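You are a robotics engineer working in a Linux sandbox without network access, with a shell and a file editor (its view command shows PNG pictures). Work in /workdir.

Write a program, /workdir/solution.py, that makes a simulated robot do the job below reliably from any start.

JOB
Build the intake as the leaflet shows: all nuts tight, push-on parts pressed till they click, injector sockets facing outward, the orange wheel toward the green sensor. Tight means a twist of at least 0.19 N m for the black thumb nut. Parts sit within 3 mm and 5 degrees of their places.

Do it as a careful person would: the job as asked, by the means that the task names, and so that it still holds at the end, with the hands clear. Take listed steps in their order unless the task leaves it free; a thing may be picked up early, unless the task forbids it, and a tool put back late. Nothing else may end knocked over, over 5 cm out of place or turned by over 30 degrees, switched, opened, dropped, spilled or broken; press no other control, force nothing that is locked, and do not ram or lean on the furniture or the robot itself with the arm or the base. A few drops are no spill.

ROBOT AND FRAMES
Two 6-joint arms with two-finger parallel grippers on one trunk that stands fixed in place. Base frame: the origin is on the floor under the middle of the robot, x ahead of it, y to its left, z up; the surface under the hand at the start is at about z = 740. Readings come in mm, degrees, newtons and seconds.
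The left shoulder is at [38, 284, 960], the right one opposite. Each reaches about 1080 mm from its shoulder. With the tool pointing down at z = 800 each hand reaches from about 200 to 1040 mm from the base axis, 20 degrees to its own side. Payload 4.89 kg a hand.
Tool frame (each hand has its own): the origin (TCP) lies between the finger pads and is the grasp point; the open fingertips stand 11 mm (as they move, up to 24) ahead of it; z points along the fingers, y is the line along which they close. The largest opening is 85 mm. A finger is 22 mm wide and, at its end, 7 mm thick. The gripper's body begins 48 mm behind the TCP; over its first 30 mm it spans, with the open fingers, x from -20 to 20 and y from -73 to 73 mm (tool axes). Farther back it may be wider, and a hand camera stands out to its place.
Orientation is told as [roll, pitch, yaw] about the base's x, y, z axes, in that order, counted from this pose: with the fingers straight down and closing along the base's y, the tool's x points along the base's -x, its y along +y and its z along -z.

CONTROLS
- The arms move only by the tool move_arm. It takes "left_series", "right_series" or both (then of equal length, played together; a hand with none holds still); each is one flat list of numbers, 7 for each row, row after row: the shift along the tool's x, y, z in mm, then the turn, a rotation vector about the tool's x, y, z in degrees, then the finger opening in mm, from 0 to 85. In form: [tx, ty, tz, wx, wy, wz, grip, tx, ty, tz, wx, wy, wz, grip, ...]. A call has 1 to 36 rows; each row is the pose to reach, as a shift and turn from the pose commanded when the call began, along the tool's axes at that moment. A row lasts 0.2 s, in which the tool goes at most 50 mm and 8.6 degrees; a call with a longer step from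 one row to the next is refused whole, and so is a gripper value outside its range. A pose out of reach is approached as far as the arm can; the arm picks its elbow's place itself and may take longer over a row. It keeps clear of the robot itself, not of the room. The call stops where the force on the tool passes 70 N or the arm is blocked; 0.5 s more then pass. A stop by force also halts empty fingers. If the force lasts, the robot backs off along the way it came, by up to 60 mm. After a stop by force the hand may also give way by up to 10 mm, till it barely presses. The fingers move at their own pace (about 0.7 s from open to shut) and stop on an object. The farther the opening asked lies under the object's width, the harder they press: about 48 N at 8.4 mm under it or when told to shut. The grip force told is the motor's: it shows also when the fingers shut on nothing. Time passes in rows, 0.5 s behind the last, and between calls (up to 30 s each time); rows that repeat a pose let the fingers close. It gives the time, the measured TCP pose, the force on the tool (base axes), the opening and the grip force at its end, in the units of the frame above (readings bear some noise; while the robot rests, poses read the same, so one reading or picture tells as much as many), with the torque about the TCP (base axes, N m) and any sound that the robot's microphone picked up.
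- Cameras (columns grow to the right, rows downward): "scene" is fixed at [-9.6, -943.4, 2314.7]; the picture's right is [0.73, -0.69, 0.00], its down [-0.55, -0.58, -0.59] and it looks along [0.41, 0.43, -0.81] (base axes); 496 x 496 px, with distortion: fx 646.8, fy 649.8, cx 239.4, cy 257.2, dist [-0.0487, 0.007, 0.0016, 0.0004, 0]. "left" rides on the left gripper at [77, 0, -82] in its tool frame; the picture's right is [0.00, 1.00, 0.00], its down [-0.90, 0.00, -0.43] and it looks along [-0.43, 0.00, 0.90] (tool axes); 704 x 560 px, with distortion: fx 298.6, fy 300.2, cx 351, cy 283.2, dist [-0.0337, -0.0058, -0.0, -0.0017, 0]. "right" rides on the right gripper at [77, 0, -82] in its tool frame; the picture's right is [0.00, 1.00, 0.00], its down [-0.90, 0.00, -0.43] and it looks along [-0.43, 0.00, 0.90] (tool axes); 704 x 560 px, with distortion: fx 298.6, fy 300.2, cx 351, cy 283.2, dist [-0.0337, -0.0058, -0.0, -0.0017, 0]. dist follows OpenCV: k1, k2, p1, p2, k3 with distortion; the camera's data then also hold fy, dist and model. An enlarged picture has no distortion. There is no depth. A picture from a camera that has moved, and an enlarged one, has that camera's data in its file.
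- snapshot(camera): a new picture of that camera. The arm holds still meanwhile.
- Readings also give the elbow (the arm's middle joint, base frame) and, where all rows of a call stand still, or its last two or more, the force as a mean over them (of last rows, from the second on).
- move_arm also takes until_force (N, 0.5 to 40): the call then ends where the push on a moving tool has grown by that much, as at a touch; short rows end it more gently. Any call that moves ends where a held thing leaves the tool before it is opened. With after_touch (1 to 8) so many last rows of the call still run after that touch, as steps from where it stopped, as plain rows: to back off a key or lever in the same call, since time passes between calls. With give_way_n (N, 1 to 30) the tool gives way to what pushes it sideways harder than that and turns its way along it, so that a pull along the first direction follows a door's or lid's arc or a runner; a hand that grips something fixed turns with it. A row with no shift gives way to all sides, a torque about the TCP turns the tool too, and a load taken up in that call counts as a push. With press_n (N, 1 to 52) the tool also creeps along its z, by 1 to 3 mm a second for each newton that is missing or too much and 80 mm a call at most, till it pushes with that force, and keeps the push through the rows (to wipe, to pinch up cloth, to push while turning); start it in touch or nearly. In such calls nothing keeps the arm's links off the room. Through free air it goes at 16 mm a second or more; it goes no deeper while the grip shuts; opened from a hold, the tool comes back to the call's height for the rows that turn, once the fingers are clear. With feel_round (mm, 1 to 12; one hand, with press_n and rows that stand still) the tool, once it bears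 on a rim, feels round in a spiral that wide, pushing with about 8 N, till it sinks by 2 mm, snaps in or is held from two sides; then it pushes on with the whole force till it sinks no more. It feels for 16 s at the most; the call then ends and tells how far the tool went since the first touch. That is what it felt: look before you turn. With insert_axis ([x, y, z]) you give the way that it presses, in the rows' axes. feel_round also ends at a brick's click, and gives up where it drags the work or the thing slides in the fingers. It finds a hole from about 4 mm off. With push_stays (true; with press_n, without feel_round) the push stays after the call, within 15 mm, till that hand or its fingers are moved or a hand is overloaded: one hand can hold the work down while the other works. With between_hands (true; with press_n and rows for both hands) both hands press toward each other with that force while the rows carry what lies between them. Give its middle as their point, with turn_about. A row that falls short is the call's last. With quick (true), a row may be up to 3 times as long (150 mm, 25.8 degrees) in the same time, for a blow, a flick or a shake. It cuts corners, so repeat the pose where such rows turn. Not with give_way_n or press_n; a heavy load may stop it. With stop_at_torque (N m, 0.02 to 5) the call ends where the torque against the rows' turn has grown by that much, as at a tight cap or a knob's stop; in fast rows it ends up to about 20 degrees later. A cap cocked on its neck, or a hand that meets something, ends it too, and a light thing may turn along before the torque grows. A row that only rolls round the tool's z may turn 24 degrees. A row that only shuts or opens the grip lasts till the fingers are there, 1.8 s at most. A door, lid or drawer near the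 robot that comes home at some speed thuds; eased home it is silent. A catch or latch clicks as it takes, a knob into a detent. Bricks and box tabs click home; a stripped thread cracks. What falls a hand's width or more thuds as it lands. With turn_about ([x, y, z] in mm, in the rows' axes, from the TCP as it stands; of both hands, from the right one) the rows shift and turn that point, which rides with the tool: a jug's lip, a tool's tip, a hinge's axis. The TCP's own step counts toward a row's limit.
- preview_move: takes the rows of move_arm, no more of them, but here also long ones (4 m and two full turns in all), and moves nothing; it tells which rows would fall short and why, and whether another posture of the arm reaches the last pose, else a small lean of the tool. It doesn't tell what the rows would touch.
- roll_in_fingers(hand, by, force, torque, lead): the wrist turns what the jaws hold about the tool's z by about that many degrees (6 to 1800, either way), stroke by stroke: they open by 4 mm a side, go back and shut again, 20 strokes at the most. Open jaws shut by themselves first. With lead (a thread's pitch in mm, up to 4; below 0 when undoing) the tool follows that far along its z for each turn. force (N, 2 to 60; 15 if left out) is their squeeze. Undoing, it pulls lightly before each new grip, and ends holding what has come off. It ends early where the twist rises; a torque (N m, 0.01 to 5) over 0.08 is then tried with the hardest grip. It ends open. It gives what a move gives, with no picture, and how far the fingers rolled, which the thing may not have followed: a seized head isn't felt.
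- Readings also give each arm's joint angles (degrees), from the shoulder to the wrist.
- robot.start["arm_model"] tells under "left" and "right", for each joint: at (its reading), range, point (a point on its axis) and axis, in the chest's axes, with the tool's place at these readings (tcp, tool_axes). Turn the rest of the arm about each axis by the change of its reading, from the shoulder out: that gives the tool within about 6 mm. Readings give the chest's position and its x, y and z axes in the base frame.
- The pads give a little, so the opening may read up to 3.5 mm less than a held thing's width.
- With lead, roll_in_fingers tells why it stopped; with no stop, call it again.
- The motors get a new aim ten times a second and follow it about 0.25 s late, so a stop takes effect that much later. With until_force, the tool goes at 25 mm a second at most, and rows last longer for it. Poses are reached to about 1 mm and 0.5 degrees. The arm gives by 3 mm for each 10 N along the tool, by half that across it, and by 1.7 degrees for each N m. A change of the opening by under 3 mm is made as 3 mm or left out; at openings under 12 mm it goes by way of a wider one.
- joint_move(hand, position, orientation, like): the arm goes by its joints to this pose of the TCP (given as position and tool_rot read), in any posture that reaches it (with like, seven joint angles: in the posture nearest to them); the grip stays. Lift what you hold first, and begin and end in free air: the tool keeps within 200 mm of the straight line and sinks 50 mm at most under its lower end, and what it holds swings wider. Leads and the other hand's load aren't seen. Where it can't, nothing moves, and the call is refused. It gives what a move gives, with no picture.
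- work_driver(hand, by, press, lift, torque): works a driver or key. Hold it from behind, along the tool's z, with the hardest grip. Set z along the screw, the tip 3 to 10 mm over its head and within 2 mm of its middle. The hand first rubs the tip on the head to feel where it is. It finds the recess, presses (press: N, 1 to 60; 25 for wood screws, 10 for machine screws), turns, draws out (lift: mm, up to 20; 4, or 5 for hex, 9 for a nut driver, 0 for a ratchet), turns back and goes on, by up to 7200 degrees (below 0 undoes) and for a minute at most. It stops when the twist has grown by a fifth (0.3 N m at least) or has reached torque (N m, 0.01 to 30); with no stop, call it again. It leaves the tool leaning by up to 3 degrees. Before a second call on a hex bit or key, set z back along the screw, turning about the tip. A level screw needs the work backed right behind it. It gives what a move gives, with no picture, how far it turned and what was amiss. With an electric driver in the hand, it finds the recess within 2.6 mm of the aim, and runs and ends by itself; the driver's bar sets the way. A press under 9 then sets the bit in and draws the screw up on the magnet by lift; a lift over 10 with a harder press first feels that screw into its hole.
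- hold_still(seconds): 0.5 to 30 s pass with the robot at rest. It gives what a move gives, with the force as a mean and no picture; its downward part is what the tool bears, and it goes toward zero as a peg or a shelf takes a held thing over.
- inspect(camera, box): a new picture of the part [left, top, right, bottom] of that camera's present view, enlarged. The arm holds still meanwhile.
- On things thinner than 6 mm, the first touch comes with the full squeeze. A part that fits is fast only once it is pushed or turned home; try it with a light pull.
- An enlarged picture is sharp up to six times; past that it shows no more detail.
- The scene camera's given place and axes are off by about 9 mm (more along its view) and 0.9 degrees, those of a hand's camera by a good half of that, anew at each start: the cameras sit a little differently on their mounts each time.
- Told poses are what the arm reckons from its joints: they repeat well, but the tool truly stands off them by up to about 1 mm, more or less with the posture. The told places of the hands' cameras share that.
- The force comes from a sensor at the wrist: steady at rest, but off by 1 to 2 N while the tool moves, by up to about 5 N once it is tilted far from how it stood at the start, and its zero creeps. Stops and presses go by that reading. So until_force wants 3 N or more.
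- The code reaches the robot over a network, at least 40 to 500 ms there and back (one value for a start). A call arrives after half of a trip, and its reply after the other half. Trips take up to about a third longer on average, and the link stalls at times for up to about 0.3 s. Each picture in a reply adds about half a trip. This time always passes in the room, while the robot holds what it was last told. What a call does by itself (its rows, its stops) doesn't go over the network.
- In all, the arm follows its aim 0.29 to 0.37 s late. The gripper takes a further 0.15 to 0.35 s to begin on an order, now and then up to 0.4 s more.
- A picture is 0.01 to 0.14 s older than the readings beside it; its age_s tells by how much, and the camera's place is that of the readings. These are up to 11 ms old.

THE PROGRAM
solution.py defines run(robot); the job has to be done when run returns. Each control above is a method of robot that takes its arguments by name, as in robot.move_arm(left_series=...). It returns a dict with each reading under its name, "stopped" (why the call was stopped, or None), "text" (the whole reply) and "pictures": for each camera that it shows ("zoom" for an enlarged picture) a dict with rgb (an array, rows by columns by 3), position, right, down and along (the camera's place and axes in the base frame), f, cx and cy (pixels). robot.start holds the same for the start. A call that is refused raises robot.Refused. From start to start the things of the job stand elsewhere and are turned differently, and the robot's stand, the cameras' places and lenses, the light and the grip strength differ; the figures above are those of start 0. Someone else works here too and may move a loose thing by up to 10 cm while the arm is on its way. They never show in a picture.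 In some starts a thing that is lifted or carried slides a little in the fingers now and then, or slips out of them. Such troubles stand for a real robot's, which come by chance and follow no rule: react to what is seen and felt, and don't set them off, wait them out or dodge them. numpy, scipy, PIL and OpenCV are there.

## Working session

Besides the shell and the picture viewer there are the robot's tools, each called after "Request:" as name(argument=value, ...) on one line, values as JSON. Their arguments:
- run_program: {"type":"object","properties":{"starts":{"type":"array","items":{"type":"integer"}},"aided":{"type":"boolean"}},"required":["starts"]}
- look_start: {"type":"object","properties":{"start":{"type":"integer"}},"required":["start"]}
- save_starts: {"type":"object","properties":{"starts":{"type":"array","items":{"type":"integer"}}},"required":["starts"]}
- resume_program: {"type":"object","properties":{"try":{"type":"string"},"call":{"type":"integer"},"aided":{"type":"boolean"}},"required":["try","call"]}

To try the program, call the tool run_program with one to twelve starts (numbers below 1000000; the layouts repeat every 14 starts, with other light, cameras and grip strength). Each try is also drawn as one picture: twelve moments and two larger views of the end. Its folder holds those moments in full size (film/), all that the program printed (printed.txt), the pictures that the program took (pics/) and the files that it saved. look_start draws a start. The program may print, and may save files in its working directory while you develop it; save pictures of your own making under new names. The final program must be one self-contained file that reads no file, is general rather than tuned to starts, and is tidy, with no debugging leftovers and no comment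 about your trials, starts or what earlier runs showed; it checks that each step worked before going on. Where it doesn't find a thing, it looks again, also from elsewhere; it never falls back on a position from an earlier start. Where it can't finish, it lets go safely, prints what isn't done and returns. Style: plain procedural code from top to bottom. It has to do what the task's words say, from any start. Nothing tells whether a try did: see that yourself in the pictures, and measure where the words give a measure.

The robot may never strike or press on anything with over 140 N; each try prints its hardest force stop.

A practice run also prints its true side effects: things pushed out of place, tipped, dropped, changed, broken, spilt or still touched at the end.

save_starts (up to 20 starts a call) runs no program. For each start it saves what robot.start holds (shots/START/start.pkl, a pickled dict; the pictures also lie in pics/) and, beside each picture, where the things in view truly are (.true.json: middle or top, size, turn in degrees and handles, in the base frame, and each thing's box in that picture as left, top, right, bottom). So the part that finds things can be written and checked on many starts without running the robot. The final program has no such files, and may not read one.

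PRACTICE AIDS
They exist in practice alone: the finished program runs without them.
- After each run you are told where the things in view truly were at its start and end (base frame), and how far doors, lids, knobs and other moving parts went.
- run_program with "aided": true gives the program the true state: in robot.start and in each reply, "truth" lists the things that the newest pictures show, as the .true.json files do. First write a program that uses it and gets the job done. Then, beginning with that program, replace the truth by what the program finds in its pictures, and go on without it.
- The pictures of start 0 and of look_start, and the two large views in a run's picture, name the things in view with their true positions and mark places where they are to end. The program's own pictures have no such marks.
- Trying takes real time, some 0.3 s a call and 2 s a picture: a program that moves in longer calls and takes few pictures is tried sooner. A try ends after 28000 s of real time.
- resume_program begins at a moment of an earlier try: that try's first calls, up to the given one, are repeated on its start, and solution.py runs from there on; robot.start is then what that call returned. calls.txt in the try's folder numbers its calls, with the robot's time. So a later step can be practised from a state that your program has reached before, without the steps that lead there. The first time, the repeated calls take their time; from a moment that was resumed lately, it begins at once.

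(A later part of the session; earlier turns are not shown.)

```bash
cd /workdir && cat src/50_planning.py
```

```text
# ---------------------------------------------------------------- room to move

MAP_CORNER, MAP_SIZE = np.array([250, -950]), np.array([1200, 1900])
# From easy to tight: the fingers' gap beside the part, the margin to other things, and the cost of it.
ROOMS = ((6, 4, 0), (4, 2.5, 1), (2.5, 1.2, 3))


def footprint(thing):
    """The heights of a thing's top over the cells of the map that it covers."""
    if not np.array_equal(thing.get('drawn'), thing['pose']):
        thing['drawn'], thing['patches'] = thing['pose'], []
        for piece in model(thing['kind'])['solids']:
            corners = apply(thing['pose'], np.vstack(piece['rings']))[:, :2] - MAP_CORNER
            low, high = (np.clip(c, 0, MAP_SIZE).astype(int) for c in (corners.min(0), corners.max(0) + 2))
            x, y = np.arange(low[0], high[0])[:, None] + MAP_CORNER[0], np.arange(low[1], high[1]) + MAP_CORNER[1]
            normals = piece['normals'] @ thing['pose'][:3, :3].T
            bottom, top = np.zeros(high - low), np.full(high - low, 2000.0)
            for (a, b, c), offset in zip(normals, piece['offsets'] + normals @ thing['pose'][:3, 3]):
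                height = (offset - a * x - b * y) / (c or 1e-9)
                bottom, top = (np.maximum(bottom, height), top) if c < 0 else (bottom, np.minimum(top, height))
            thing['patches'].append((tuple(map(slice, low, high)), np.where(top >= bottom, top, 0).astype(np.int16)))
    return thing['patches']


def height_map(without=None):
    heights = np.zeros(MAP_SIZE, np.int16)
    for thing in world['things']:
        if thing is not without and not thing.get('hand'):
            for cells, tops in footprint(thing):
                heights[cells] = np.maximum(heights[cells], tops)
    return heights


def widened(heights, margin):
    size = 2 * round(margin) + 1
    shape = cv2.getStructuringElement(cv2.MORPH_ELLIPSE if margin < 5 else cv2.MORPH_RECT, (size, size))
    return cv2.dilate(heights, shape) + np.int16(margin + 1)


def clear_of(heights, points, floor=1.3):
    """Whether each point lies over the map and over the table."""
    x, y = (np.clip(points[..., k] - MAP_CORNER[k] + 0.5, 0, MAP_SIZE[k] - 1).astype(int) for k in (0, 1))
    return (points[..., 2] > heights[x, y]) & (points[..., 2] > TABLE + floor)


@functools.lru_cache(None)
def hand_points(opening):
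    """Points on the hand; the farther from the fingertips, the more they stand out."""
    pads, pieces = pad_pieces(opening), gripper_pieces(opening)
    cloud = [edge_samples(pads, 4)[:, 0], *(ring for piece in pads for ring in piece['rings'])]
    for solids, step, margin in ((pieces[len(pads):], 7, 0.5), (WRIST_PIECES, 13, 5)):
        points, normals, _ = surface_samples(solids, step)
        cloud += [points + margin * normals, edge_samples(solids, 2 * step)[:, 0]]
    return np.vstack(cloud)


def room_at(T, width, maps):
    """The easiest of the ROOMS in which the fingers can come down round a part and shut; None if none."""
    if clear_of(maps[-1], apply(T, hand_points(round(width)))).all():
        for room, heights in zip(ROOMS, maps):
            points = hand_points(min(85, round(width + 2 * room[0])))
            if all(clear_of(heights, apply(P, points)).all() for P in (T, backed_off(T, 20))):
                return room
    return None


def backed_off(T, distance):
    """The pose from which the fingers come down: as straight above as the plane of their pads allows."""
    return shifted(T, distance * unit(Z - T[..., :3, 1] * T[..., 2:3, 1]))


def way_is_clear(hand, poses, heights, tall):
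    """Whether the arm, the hand and what it holds can pass through the poses."""
    poses = np.concatenate([line(A, B, 12) for A, B in zip(poses, poses[1:])])
    joints = joints_for(hand, poses)
    balls = arm_at(hand, joints)[1]
    if not in_range(joints).all() or not clear_of(tall, balls[:, :9]).all():
        return False
    if arm_gap(balls, arm_balls(other(hand), other(hand)['aim'])).min() < 10:
        return False
    points = hand_points(round(min(85, hand['opening'])))
    if hand['held']:
        skin = model(hand['held']['kind'])['skin']
        points = np.vstack([points, apply(hand['hold'], skin[::1 + len(skin) // 500])])
    return clear_of(heights, apply(poses, points), 8).all()


def way_up(hand, T, height):
    """The corners of a way up from a pose; at the end of the arm's reach it slants towards the shoulder."""
    inward = unit((hand['shoulder'] - T[:3, 3]) * [1, 1, 0])
    first = shifted(T, min(height, 30) * Z)
    for slope in (0, 0.3, 0.6):
        top = shifted(first, max(height - 30, 0) * (Z + slope * inward))
        if in_range(joints_for(hand, np.array([first, top]))).all():
            return [T, first, top]
    return None


def plan_way(hand, goal):
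    """Rows that lead to a pose, over all that stands between."""
    plain = height_map()
    heights, tall = widened(plain, 12), widened(plain, 65)
    rises = []
    for T in (hand['aim'], goal):
        ways = filter(None, (way_up(hand, T, height) for height in (0, 20, 45, 75, 110, 150, 200, 260)))
        rises.append([way for way in ways if way_is_clear(hand, [way[-1]] * 2, heights, tall)])
    ends = sorted(itertools.product(*rises), key=lambda pair: pair[0][-1][2, 3] + pair[1][-1][2, 3])
    inner = shifted(between(hand['aim'], goal, 0.5), 0)
    inner[:3, 3] = 520, inner[1, 3], TABLE + 330
    for through in ([], [inner]):
        for up, down in ends:
            stations = [up[-1], *through, down[-1]]
            across = [T for A, B in zip(stations, stations[1:]) for T in joint_way(hand, A, B)]
            if in_range(joints_for(hand, np.array(stations))).all() and way_is_clear(hand, [up[-1]] + across, heights, tall):
                rows = [[T for A, B in zip(way, way[1:]) if not np.allclose(A, B) for T in line(A, B, 20)]
                        for way in (up, down[::-1])]
                return rows[0] + across + rows[1]
    return None


# ---------------------------------------------------------------- holds and routes

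def pinch(at, width, spins_of_fingers, tilts, bites, cost=0, axes=np.eye(3)):
    """Holds whose pads meet at a point. `bites` tells how far the fingertips reach past it."""
    at = np.array([0, 0, at] if np.isscalar(at) else at, float)
    turns = pairs(turn(np.array(spins_of_fingers)[:, None] * Z), turn(np.array(tilts)[:, None] * Y))
    return [(pose(at, axes) @ turns @ pose(R=DOWN) @ pose((bite - fingertip(width)) * Z), width, cost + 0.7 * i)
            for i, bite in enumerate(bites)]


def around(middles, spread, step):
    return [middle + offset for middle in middles for offset in np.arange(-spread, spread + 0.1, step)]


ANY_SPIN, ALONG_X, ALONG_Y = range(0, 360, 15), (90, 270), (0, 180)
STEEP, ANY_TILT, SIDEWAYS = around([0], 30, 7.5), around([0], 135, 7.5), around([-90, 90], 40, 10)
ENDS = rot(90 * X)
PINCHES = {
    'injector': pinch(31, 17, around(ALONG_Y, 15, 7.5), STEEP, (7, 4))
    + pinch(9, 17, np.arange(0, 360, 7.5), SIDEWAYS, (5.5, 3.5)) + pinch(12, 17, np.arange(0, 360, 7.5), SIDEWAYS, (5.5, 3.5), 0.3)
    + pinch((-5.2, 0, 31.5), 27.3, around(ALONG_X, 7.5, 7.5), SIDEWAYS, (5, 3), 1)
    + pinch(52, 10, np.arange(0, 360, 7.5), SIDEWAYS, (4,), 2) + pinch(26, 52, ALONG_Y, ANY_SPIN, (5, 3), 2, ENDS),
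    'rail': [hold for y in (0, -20, 20) for hold in pinch((0, y, 18), 19, ALONG_X, ANY_TILT, (7, 2), abs(y) / 10)],
    'cover': pinch(53, 40, ANY_SPIN, STEEP, (4.5, 3, 1.5)),
    'nut': pinch(9.6, 23.2, ANY_SPIN, ANY_TILT + [-4.5, -3.5, -2.5, 2.5, 3.5, 4.5], (5.5, 3, 1))
    + pinch(7.5, 15, ALONG_Y, ANY_SPIN, (7,), 2, ENDS),
    'blue trumpet': pinch(53, 50, ANY_SPIN, ANY_TILT, (12, 7)) + pinch(9.5, 42, ANY_SPIN, SIDEWAYS, (10,), 1),
    'silver trumpet': pinch(35, 50, ANY_SPIN, ANY_TILT, (11, 7)) + pinch(9.5, 42, ANY_SPIN, SIDEWAYS, (10,), 1),
    'green sensor': pinch(16, 18, ANY_SPIN, ANY_TILT, (6, 4)) + pinch(4, 19, ANY_SPIN, SIDEWAYS, (6, 4), 1.5)
    + pinch(13, 26, ALONG_Y, ANY_SPIN, (7,), 2, ENDS),
    'grey sensor': pinch(9.5, 20, ALONG_X, ANY_TILT, (5.5, 3.5)) + pinch(9.5, 28, ALONG_Y, ANY_TILT, (5.5, 3.5))
    + pinch(12.5, 25, ALONG_Y, ANY_SPIN, (4,), 2, ENDS),
    'restrictor': pinch(50, 47, ANY_SPIN, ANY_TILT, (11, 7)) + pinch(8, 49, ANY_SPIN, SIDEWAYS, (11,), 1)
    + pinch(31, 62, ALONG_Y, ANY_SPIN, (10,), 2, ENDS),
    'throttle': pinch(18, 48.6, ANY_SPIN, ANY_TILT, (9, 4)) + pinch(33, 39.6, ANY_SPIN, STEEP, (4.5,), 2),
    'filter': pinch(50, 48, ANY_SPIN, ANY_TILT, (10, 5)) + pinch(13, 57.2, ANY_SPIN, SIDEWAYS, (8,), 1),
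}


@functools.lru_cache(None)
def holds(kind):
    """The tool poses in a part's frame at which only the pads touch it, their widths and their costs."""
    m, kept = model(kind), []
    points = np.vstack([m['skin'][::1 + len(m['skin']) // 1500], m['corners']])
    for poses, width, cost in PINCHES[kind]:
        tip = fingertip(width)
        for G in poses:
            x, y, z = apply(inv(G), points).T
            beside = (z < tip) & (abs(x) < np.interp(tip - z, (0, 3.7, 30, 36), (7.3, 11.3, 11.3, 20)))
            if not (beside & (abs(y) < width / 2 + 35) & ((abs(y) > width / 2 + 1) | (z < -45))).any():
                kept.append((G, width, cost))
    return tuple(map(np.array, zip(*kept)))


def stance_cost(hand, T, rise=30):
    """How awkward tool poses are for an arm; infinite where it cannot take them and rise from them."""
    joints = joints_for(hand, T)
    fine = in_range(joints) & in_range(joints_for(hand, shifted(T, rise * Z)))
    cost = (joints[..., 5] / 130) ** 4 + (18 / joints[..., 2].clip(8)) ** 2 + ((joints[..., 4] - 90) / 65) ** 4
    return np.where(fine, cost + norm(T[..., :3, 3] - hand['shoulder'], axis=-1) / 400, np.inf)


def lean(T):
    return angle(T[..., :3, 2], -Z)


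def picks(hand, kind, P, maps):
    """The holds by which a hand can take a part from a pose, as (cost, hold, room), the cheapest first."""
    grips, widths, costs = holds(kind)
    T = P @ grips
    cost = costs + stance_cost(hand, T) + (lean(T) / 30) ** 2 + (T[:, 2, 1] / 0.15) ** 2
    rooms = [(i, room_at(T[i], widths[i], maps)) for i in np.flatnonzero((cost < np.inf) & (lean(T) < 63) & (abs(T[:, 2, 1]) < 0.4))]
    return sorted([(cost[i] + room[2], i, room) for i, room in rooms if room], key=lambda pick: pick[0])


def carry(hand, kind, options, goals, maps, most_lean):
    """The cheapest of the picks and goal poses that go together, as a leg of a route; None if none."""
    grips, widths, _ = holds(kind)
    if not options:
        return None
    T = pairs(goals, grips[[i for _, i, _ in options]])
    upright = np.flatnonzero(lean(T) < most_lean)
    cost = np.array([pick[0] for pick in options])[upright % len(options)]
    cost += stance_cost(hand, T[upright]) + (lean(T[upright]) / (most_lean / 2.5)) ** 2
    best = dict(cost=np.inf)
    for k in np.argsort(cost)[:150]:
        if cost[k] >= best['cost']:
            break
        _, i, pick_room = options[upright[k] % len(options)]
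        room = room_at(T[upright[k]], widths[i], maps)
        if room and cost[k] + room[2] / 2 < best['cost']:
            best = dict(cost=cost[k] + room[2] / 2, hand=hand, hold=grips[i], width=widths[i], pick_room=pick_room,
                        goal=goals[upright[k] // len(options)], room=room)
    return best if 'hand' in best else None


def hands_apart(A, width_a, B, width_b):
    """Whether two hands can hold the same part, the second coming in with its fingers open."""
    solids = gripper_pieces(round(width_a + 8)) + gripper_pieces(round(width_a)) + WRIST_PIECES
    return all(depth_in(solids, apply(inv(A) @ B, hand_points(round(width_b + gap)))).max() < -1.8 for gap in (0, 11))


def meeting(giver, A, B):
    """A pose in the air at which two hands can hold a part by the holds A and B; None if none."""
    turns = pairs(np.concatenate([[np.eye(4)], pairs(spins(45), turn(30 * X))]), spins(15))
    poses = pairs(pose([[x, y, TABLE + 230] for x in (520, 620) for y in (-80, 0, 80)]), turns)
    cost = 1 - poses[:, 2, 2]
    for hand, G in ((giver, A), (other(giver), B)):
        cost = cost + stance_cost(hand, poses @ G) + stance_cost(hand, poses @ G @ pose(-110 * Z)) + (lean(poses @ G) / 90) ** 4
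    heights = widened(height_map(), 20)
    for i in np.argsort(cost)[:40]:
        if cost[i] < np.inf and arm_gap(arm_balls(giver, poses[i] @ A), arm_balls(other(giver), poses[i] @ B), 8) > 35:
            if all(clear_of(heights, apply(poses[i] @ G, hand_points(30))).all() for G in (A, B)):
                return poses[i]
    return None


def hand_over_leg(giver, kind, options, goals, maps, most_lean):
    """A leg on which the other hand takes the part over and brings it to the goal; None if none."""
    grips, widths, costs = holds(kind)
    from_above = [(costs[i], i, ROOMS[0]) for i in np.flatnonzero(lean(grips) < most_lean)]
    for _ in range(6):
        second = carry(other(giver), kind, from_above, goals, maps, most_lean)
        if not second:
            break
        for cost, i, room in [pick for pick in options if grips[pick[1]][2, 3] < 30][:25]:
            if hands_apart(grips[i], widths[i], second['hold'], second['width']):
                if meeting(giver, grips[i], second['hold']) is not None:
                    return dict(cost=cost + second['cost'], hand=giver, hold=grips[i], width=widths[i], pick_room=room,
                                second=second)
        from_above = [pick for pick in from_above if not np.array_equal(grips[pick[1]], second['hold'])]
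    return None


def free_spots(heights, count):
    """Roomy places on the table, within easy reach."""
    free = cv2.distanceTransform((heights == 0).astype(np.uint8), cv2.DIST_L2, 3)
    places = places_on_table(20)
    places = places[on_table(places, 55)]
    room = free[tuple((places[:, :2] - MAP_CORNER).astype(int).T)]
    far = np.max([norm((places - hand['shoulder'])[:, :2], axis=1) for hand in world['hands']], axis=0)
    merit, spots = np.minimum(room, 90) - np.maximum(far - 820, 0) / 8, []
    while len(spots) < count and merit.max() > -np.inf:
        spots.append((places[merit.argmax()], room[merit.argmax()]))
        merit[norm(places - spots[-1][0], axis=1) < 90] = -np.inf
    return spots


def resting_goals(kind, heights):
    """Sets of poses in which a part can be put down on the way, upright ones first."""
    m = model(kind)
    rests = m['rests'][:2] if kind == 'injector' else sorted(m['rests'], key=lambda rest: -rest[2, 2])
    spots = [spot for spot, room in free_spots(heights, 6) if room > min(m['radius'], 60) + 10]
    for rest in rests:
        for spot in spots if rest[2, 2] > -0.9 else []:
            poses = pose(spot) @ spins(15) @ rest
            poses = poses[clear_of(heights, apply(poses, m['spots']) + 2 * Z, 0).all(1)]
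            yield from [poses] if kind in ROUND and rest[2, 2] > 0.9 else np.array_split(poses, 6)


def plan_route(thing, seats, most_lean):
    """The first leg of the shortest route of a part to one of its seat poses; None if none."""
    kind, heights = thing['kind'], height_map(thing)
    maps = [widened(heights, room[1]) for room in ROOMS]
    queue, seen = [(thing['pose'], None)], []
    while queue and len(seen) < 40:
        P, first = queue.pop(0)
        options = [(hand, picks(hand, kind, P, maps)) for hand in world['hands']]
        legs = [carry(hand, kind, found, seats, maps, most_lean) for hand, found in options]
        if kind == 'injector' and not any(legs):
            legs = [hand_over_leg(hand, kind, found, seats, maps, most_lean) for hand, found in options if found]
        if any(legs):
            return first or dict(min(filter(None, legs), key=lambda leg: leg['cost']), last=True)
        stops = []
        for goals in resting_goals(kind, heights):
            legs = [carry(hand, kind, found, goals, maps, 63) for hand, found in options if len(goals)]
            stops += [min(filter(None, legs), key=lambda leg: leg['cost'])] if any(legs) else []
        for leg in sorted(stops, key=lambda leg: leg['cost'] - 10 * leg['goal'][2, 2])[:10]:
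            if not any(same_pose(kind, leg['goal'], T, 30, 30) for T in seen):
                seen.append(leg['goal'])
                queue.append((leg['goal'], first or dict(leg, last=False)))
    return None
```

```bash
cd /workdir && cat src/55_looking.py src/60_handling.py
```

```text
# ---------------------------------------------------------------- looking around

def travel(hand, goal):
    rows = plan_way(hand, goal)
    if rows is None:
        raise Trouble(f'the {hand["name"]} arm has no free way')
    glide(hand, rows)


def park(hand):
    goal = pose([440, 560 * hand['side'], TABLE + 330], DOWN)
    if norm((goal - hand['aim'])[:3, 3]) > 20:
        travel(hand, goal)


def take_view(hand, point=None, radius=0):
    """A picture from a hand's camera: all of it, or enlarged round a point."""
    if point is None:
        picture = world['robot'].snapshot(camera=hand['name'])['pictures'][hand['name']]
    else:
        lens, (x, y, z) = hand['lens'], apply(inv(hand['tool'] @ hand['mount']), point)
        size = np.array(lens['rgb'].shape[1::-1])
        half = size / size[1] * np.clip(lens['f'] * radius / max(z, 1), size[1] / 12, size[1] / 2)
        middle = np.clip(lens['f'] * np.array([x, y]) / max(z, 1) + [lens['cx'], lens['cy']], half, size - half)
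        box = [int(v) for v in (*(middle - half), *(middle + half))]
        picture = world['robot'].inspect(camera=hand['name'], box=box)['pictures']['zoom']
    view, second = make_view(picture, hand), other(hand)
    view['grippers'] = [(gripper_pieces(round(min(85, hand['opening']))), view['tool']),
                        (gripper_pieces(round(min(85, second['opening']))) + WRIST_PIECES, second['tool'])]
    return view


def calibrate(hand):
    """Find the camera's true place on the hand, at a narrow and at a wide opening of the fingers."""
    for _ in range(3):
        hand['mount'], qualities = CAMERA, []
        for opening, give, count in ((20, 4.5, 20000), (85, 0.4, 0)):
            set_grip(hand, opening)
            view = take_view(hand, apply(hand['tool'], 5 * Z), 50)
            hand['mount'], quality = camera_mount(dict(view, grippers=[]), min(85, hand['opening']), give, count)
            qualities.append(quality)
        if min(qualities) > 0.62:
            break
        move_straight(hand, shifted(hand['aim'], 40 * X))


def others(thing):
    return [t for t in world['things'] if t is not thing and not t.get('hand')]


def go_and_see(hands, points, distance, near=None):
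    """Bring a camera to where it has the points in plain sight, if it can close to a tool pose. Gives the hand."""
    middle = points.mean(0)
    turns = pairs(np.concatenate([[np.eye(4)], pairs(spins(45), turn([[20, 0, 0], [35, 0, 0]]))]), spins(30) @ pose(R=DOWN))
    rays = apply(CAMERA, distance * unit([[0, 0, 1], [0, -0.4, 1]]))
    poses = pose(middle) @ pairs(turns, pose(-rays))
    cost = 3 + (angle((poses @ CAMERA)[:, :3, 3] - middle, Z) / 25) ** 2 + (lean(poses) / 30) ** 2
    if near is not None:
        close = np.array([shifted(near @ pose(-back * Z), up * Z) for back in (55, 85) for up in (10, 40)])
        cost = np.r_[np.arange(4) / 4, cost + norm(rotvec(inv(near) @ poses), axis=1) / 60]
        poses = np.concatenate([close, poses])
    heights, choices = widened(height_map(), 12), []
    for hand in hands:
        costs = cost + stance_cost(hand, poses, 0)
        free = [i for i in np.argsort(costs)[:150] if costs[i] < np.inf
                and clear_of(heights, apply(poses[i], hand_points(round(hand['grip']))), 8).all()]
        for i in free[:25]:
            eye = (poses[i] @ CAMERA)[:3, 3]
            covered = np.any([hidden(model(t['kind'])['solids'], apply(inv(t['pose']), points), apply(inv(t['pose']), eye))
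                              for t in others(None) if norm(centre_of(t) - middle) > 8] + [points[:, 2] < 0], axis=0)
            choices.append((costs[i] + 15 * covered.mean(), hand, poses[i]))
    for _, hand, T in sorted(choices, key=lambda choice: choice[0])[:8]:
        park(other(hand))
        rows = plan_way(hand, T)
        if rows:
            glide(hand, rows)
            return hand
    return None


def overview():
    """Pictures of the whole table from above."""
    views = []
    for hand in world['hands']:
        park(other(hand))
        set_grip(hand, 85)
        for x, y in ((520, 130), (780, 130), (800, 480), (520, 480)):
            travel(hand, pose([x, y * hand['side'], TABLE + 310], DOWN))
            views.append(take_view(hand))
    return views


def views_of(places, distance=230):
    views = []
    for place in places:
        hand = go_and_see(world['hands'], place + np.array([[0, -40, 0], [0, 0, 0], [0, 40, 0]]), distance)
        views += [take_view(hand)] if hand else []
    return views


def missing(kind):
    return KIT[kind] - sum(thing['kind'] == kind for thing in world['things'])


def add_things(kinds, views, rests=slice(None), allowed=on_table):
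    """Search the views for the things of these kinds that are still missing."""
    for kind in filter(missing, kinds):
        for merit, T, *_ in search(kind, views, others(None), allowed, model(kind)['rests'][rests], 3 * missing(kind) + 2):
            if missing(kind) and merit > LEAST_MERIT.get(kind, 0.8) and overlap(kind, T, others(None)) < 5:
                if not any(same_pose(kind, T, t['pose'], 16, 181) for t in world['things'] if t['kind'] == kind):
                    world['things'].append(dict(kind=kind, pose=T, loose=kind != 'base'))


def thing_of(kind):
    return next((thing for thing in world['things'] if thing['kind'] == kind), None)


def survey():
    """Find the table and all that lies on it; what the base hides is seen from behind it."""
    views = overview()
    world['table'] = find_table(views)
    add_things(list(KIT)[:5], views, slice(1))
    base = thing_of('base')
    if not base:
        raise Trouble('the base is not to be seen')
    views += views_of(apply(base['pose'], [[65, y, 5] for y in (140, 0, -140)]))
    base['pose'] = fit_resting('base', base['pose'], nearest_views(views, 'base', base['pose'], 4), others(base), 3)[0]
    for kind in KIT:
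        add_things([kind], views, slice({'injector': 6, 'grey sensor': 2}.get(kind, 1)))
    add_things(KIT, views)


def look_for(kind):
    """Search again for a missing part: where it was last, all over the table, then closer and from other sides."""
    (x0, y0), (x1, y1) = world['table']
    last = [world['last seen'].pop(kind)] if kind in world['last seen'] else []
    rounds = [[np.r_[place[:2], TABLE]] for place in last] + [None]
    rounds += [[np.array([x, y, TABLE]) for y in np.linspace(y0 + 150, y1 - 150, 5)] for x in (x0 + 480, x0 + 290, x0 + 100)]
    wanted = missing(kind)
    for places in rounds:
        add_things([kind], overview() if places is None else views_of(places, 280))
        if missing(kind) < wanted:
            break


def forget(thing):
    world['things'] = [t for t in world['things'] if t is not thing]
    world['last seen'][thing['kind']] = centre_of(thing)


def find_again(thing, views, reach, rests=slice(None)):
    """Search for a thing near the place where it was. Tells whether it is there."""
    kind, centre = thing['kind'], centre_of(thing)
    found = search(kind, views, others(thing), lambda p: norm((p - centre)[:, :2], axis=1) < reach, model(kind)['rests'][rests], 4)
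    if found and found[0][0] > LEAST_MERIT.get(kind, 0.8):
        thing['pose'] = found[0][1]
        return True
    return False


def note_changes(view):
    """Follow the loose things that are no longer where a picture should show them."""
    for thing in [t for t in others(None) if t['loose'] and t['kind'] != 'leaflet']:
        image = unexplained(view, others(thing))
        seen = np.mean(lookup(view, image, apply(thing['pose'], model(thing['kind'])['spots'])) != UNSEEN)
        if seen > 0.8 and norm(centre_of(thing) - view['camera'][:3, 3]) < 380:
            poses = shifted(thing['pose'], np.array(list(itertools.product((-3, 0, 3), (-3, 0, 3), (0,)))))
            if colour_scores(thing['kind'], poses, [view], [image]).max() < 0.05 and not find_again(thing, [view], 130):
                forget(thing)


def examine(thing, hands, near=None):
    """Go and measure a loose thing from close by."""
    kind, m = thing['kind'], model(thing['kind'])
    for _ in range(3):
        before = centre_of(thing)
        hand = go_and_see(hands, apply(thing['pose'], m['spots'][:30]), 150 + m['radius'] / 2, near)
        if not hand:
            raise Trouble(f'no camera gets near the {kind}')
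        wide = take_view(hand)
        note_changes(wide)
        if not any(t is thing for t in world['things']):
            raise Trouble(f'the {kind} is gone')
        if norm(centre_of(thing) - before) < 25:
            views = [take_view(hand, centre_of(thing), m['radius'] + 22), wide][:1 + (m['radius'] > 60)]
            if find_again(thing, views, 18):
                thing['pose'] = fit_resting(kind, thing['pose'], views, others(thing), 1)[0]
                return
            if not find_again(thing, [wide], 130):
                break
        near = None
    forget(thing)
    raise Trouble(f'the {kind} is not where it seemed to be')
# ---------------------------------------------------------------- handling the parts

# For each part: how far over its seat it may first touch, and the hardest push that it gets.
ENTRY = {'injector': (10, 55), 'rail': (12, 60), 'nut': (7, 0), 'blue trumpet': (8.5, 15), 'silver trumpet': (8.5, 15),
         'cover': (11, 20), 'grey sensor': (8, 55), 'green sensor': (8, 55), 'restrictor': (10, 55), 'throttle': (9, 55),
         'filter': (10, 55)}
NUT_TORQUE = 0.3
NUDGES = [(0, 0), (0, 0), (1.2, 0), (-1.2, 0), (0, 1.2), (0, -1.2), (2.4, 0), (-2.4, 0)]


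def held_pose(hand):
    return hand['tool'] @ hand['hold']


def grasp(hand, thing, T, width):
    """Come down on a part with the open fingers and shut them on it."""
    start = hand['aim']
    if not feel_to(hand, T, 8) or norm((hand['tool'] - T)[:3, 3]) < 2:
        opening, error = hand['grip'], inv(hand['tool']) @ T
        set_grip(hand, 0)
        if abs(hand['opening'] + 1 - width) < 4:
            hold = pose(error[:3, 3] * [1, 0, 1], rot(rotvec(error) * Y)) @ inv(T) @ thing['pose']
            hand.update(held=thing, hold=hold, width=hand['opening'])
            thing['hand'] = hand['name']
            return
        set_grip(hand, opening)
    move_straight(hand, start)
    raise Trouble(f'the fingers missed the {thing["kind"]}')


def pick_up(thing, leg):
    hand, T = leg['hand'], thing['pose'] @ leg['hold']
    park(other(hand))
    set_grip(hand, leg['width'] + 2 * leg['pick_room'][0])
    travel(hand, backed_off(T, 22))
    grasp(hand, thing, T, leg['width'])
    move_straight(hand, backed_off(T, 25), 12)


def let_go(hand, gap):
    """Open the fingers and lift them off the part."""
    thing, hand['held'] = hand['held'], None
    thing.update(pose=held_pose(hand), hand=None)
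    set_grip(hand, hand['width'] + 1 + 2 * gap)
    move_straight(hand, backed_off(hand['aim'], 28), 12)


def look_at_held(hand):
    """Measure how the part lies in the fingers; it may have slid or swung between the pads. Gives the pictures."""
    kind = hand['held']['kind']
    m = model(kind)
    views = [take_view(hand, apply(held_pose(hand), m['centre'] * 0.6), m['radius'] + 18)]
    tool, fits = views[0]['tool'], []
    spin = 0.3 if kind in ROUND or kind in ('rail', 'grey sensor') else 2
    for give, count in (((0.8, 0.25, 0.6, 0.3, 1, spin), 300), ((2.5, 0.3, 5, 0.5, 7, spin), 12000)):
        fits.append(fit_edges(m, tool @ hand['hold'], views, give, (), tool[:3, :3], count))
    T, quality = fits[1] if fits[1][1] > fits[0][1] + 0.1 else fits[0]
    if quality > 0.25:
        hand['hold'] = inv(tool) @ T
    return views


def put_down(hand, goal, gap):
    """Set the held part on the table."""
    travel(hand, shifted(goal, 25 * Z) @ inv(hand['hold']))
    look_at_held(hand)
    T = goal @ inv(hand['hold'])
    move_straight(hand, shifted(T, 12 * Z))
    if not feel_to(hand, shifted(T, -8 * Z), 4):
        raise Trouble('the table was not felt')
    thing = hand['held']
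    let_go(hand, gap)
    thing['pose'] = on_the_table(thing['kind'], thing['pose'])


def hand_over(giver, leg):
    """Pass the held part to the other hand."""
    taker, thing = leg['hand'], giver['held']
    m = model(thing['kind'])
    place = meeting(giver, inv(giver['hold']), leg['hold'])
    if place is None:
        raise Trouble('the hands cannot meet')
    travel(giver, place @ inv(giver['hold']))
    look_at_held(giver)
    set_grip(taker, leg['width'] + 11)
    travel(taker, held_pose(giver) @ leg['hold'] @ pose(-110 * Z))
    move_straight(taker, held_pose(giver) @ leg['hold'] @ pose(-38 * Z))
    view = take_view(taker, apply(held_pose(giver), m['centre']), m['radius'] + 15)
    thing['pose'], quality = fit_edges(m, held_pose(giver), [view], (1.2, 1.2, 0.8, 1, 1, 3), (), taker['tool'][:3, :3], 3000)
    T = thing['pose'] @ leg['hold']
    try:
        move_straight(taker, T @ pose(-30 * Z))
        grasp(taker, thing, T, leg['width'])
    except Trouble:
        move_straight(taker, T @ pose(-110 * Z))
        raise
    giver['held'] = None
    set_grip(giver, giver['width'] + 10)
    move_straight(giver, giver['aim'] @ pose(-110 * Z))
    park(giver)


def line_up(hand, support, place, first):
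    """Bring the held part over its place on the support, by sight. Gives the seat's pose as this arm finds it."""
    thing, seat = hand['held'], support['pose'] @ place
    above = (ENTRY[thing['kind']][0] + 10) * Z
    for again in range(3):
        T = shifted(seat, above) @ inv(hand['hold'])
        if not in_range(joints_for(hand, T)) or lean(T) > 35:
            raise Trouble(f'the {thing["kind"]} has swung too far in the fingers')
        (travel if first and not again else move_straight)(hand, T)
        views = look_at_held(hand) + [take_view(hand)]
        known = others(support) + [dict(thing, pose=views[0]['tool'] @ hand['hold'])]
        found, quality = fit_edges(model(support['kind']), support['pose'], views[::-1], (1.2, 1.2, 0.7, 0.2, 0.2, 0.3), known, count=300)
        seat = (found if quality > 0.2 else support['pose']) @ place
        if same_pose(thing['kind'], shifted(seat, above), held_pose(hand), 3, 3):
            break
    return seat


def press(hand, seat, rest, force):
    """Push down step by step, yielding sideways, till the part is home or the force is reached. Gives its height."""
    for _ in range(30):
        push, height = hand['force'] - rest, (held_pose(hand) - seat)[2, 3]
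        if push[2] > force or height < 0.7 and push[2] > min(force, 18) or height < -4:
            break
        step = np.r_[np.clip(0.13 * push[:2], -1, 1), -np.clip((force + 2 - push[2]) / 2, 1, 3)]
        if send(hand, [shifted(hand['aim'], step)] * 2):
            break
    height = (held_pose(hand) - seat)[2, 3]
    send(hand, line(hand['aim'], shifted(hand['tool'], -0.5 * Z), 6))
    return height


def start_thread(hand):
    """Give the nut its first turn under a light push. Tells whether it then holds against a pull."""
    room = min(170, JOINT_HIGH[5] - 5 + hand['side'] * joints_for(hand, hand['aim'])[5])
    start = shifted(hand['aim'], -1.5 * Z)
    send(hand, [start @ pose(a / 360 * Z, rot(a * Z)) for a in np.linspace(0, room, 23)])
    turned = hand['aim']
    caught = feel_to(hand, shifted(turned, 7 * Z), 7)
    if caught:
        send(hand, line(hand['aim'], shifted(turned, 1.5 * Z)))
    return caught


def tighten(hand):
    """Run the nut down its stud. Tells whether it came tight."""
    thing, hand['held'] = hand['held'], None
    for _ in range(5):
        reply = take_readings(world['robot'].roll_in_fingers(hand=hand['name'], by=1080, lead=1.0, torque=NUT_TORQUE))
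        hand.update(aim=hand['tool'], grip=hand['opening'])
        if reply['stopped']:
            break
    thing.update(pose=held_pose(hand), hand=None)
    move_straight(hand, shifted(hand['aim'], 28 * Z), 12)
    return 'torque asked' in (reply['stopped'] or '')


def insert(hand, support, place, gap):
    """Put the held part in its place, make it fast and let go of it."""
    kind = hand['held']['kind']
    entry, force = ENTRY[kind]
    for attempt, nudge in enumerate(NUDGES):
        seat = line_up(hand, support, place, attempt == 0)
        T = seat @ inv(hand['hold'])
        T = shifted(T, T[:3, :2] @ nudge * [1, 1, 0])
        move_straight(hand, shifted(T, (entry + 4) * Z))
        rest = hand['force']
        feel_to(hand, shifted(T, -4 * Z), 4)
        if kind == 'nut' and start_thread(hand):
            if not tighten(hand):
                raise Trouble('the nut did not come tight')
            return seat
        if kind != 'nut' and press(hand, seat, rest, force) < 2:
            let_go(hand, gap)
            return seat
        move_straight(hand, shifted(hand['aim'], 12 * Z), 4)
    raise Trouble(f'the {kind} does not go in')


def check_seated(hand, thing, seat):
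    """Look whether a part that has been let go sits in its place."""
    kind, m = thing['kind'], model(thing['kind'])
    view = take_view(hand, apply(seat, m['centre']), m['radius'] + 18)
    T, quality = fit_edges(m, seat, [view], (0.5, 0.5, 3, 1, 1, 2 if m['radius'] < 60 else 0.4), others(thing), count=1500)
    thing['pose'] = T
    if quality < 0.25 or not same_pose(kind, T, seat, 2.8, 4.5):
        raise Trouble(f'the {kind} does not sit right')
    thing.update(pose=shifted(T, (seat - T)[2, 3] * Z) if kind == 'cover' else seat, loose=False)


def lay_aside(hand):
    """Put the held part down at a free spot, as it rests or else as it is held."""
    kind, heights = hand['held']['kind'], height_map()
    maps = [widened(heights, room[1]) for room in ROOMS]
    as_held = on_the_table(kind, pose(R=held_pose(hand)[:3, :3]) @ pose(-model(kind)['centre']))
    fallback = [pose(spot * [1, 1, 0]) @ spins(30) @ as_held for spot, _ in free_spots(heights, 6)]
    for goals in itertools.chain(resting_goals(kind, heights), fallback):
        T = goals @ inv(hand['hold'])
        cost = stance_cost(hand, T) + np.where(lean(T) < 63, lean(T) / 30, np.inf)
        for i in np.argsort(cost)[:4]:
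            if cost[i] < np.inf and room_at(T[i], hand['width'], maps):
                return put_down(hand, goals[i], 5)
    raise Trouble(f'there is no room for the {kind}')


def recover():
    """After trouble: give up parts that have slipped out, and put down those still held."""
    for hand in world['hands']:
        hand['aim'] = hand['tool']
        if hand['held'] and hand['opening'] < hand['width'] - 6:
            thing, hand['held'] = hand['held'], None
            thing['pose'] = held_pose(hand)
            forget(thing)
            set_grip(hand, 40)
    for hand in world['hands']:
        if hand['held']:
            park(other(hand))
            lay_aside(hand)
```

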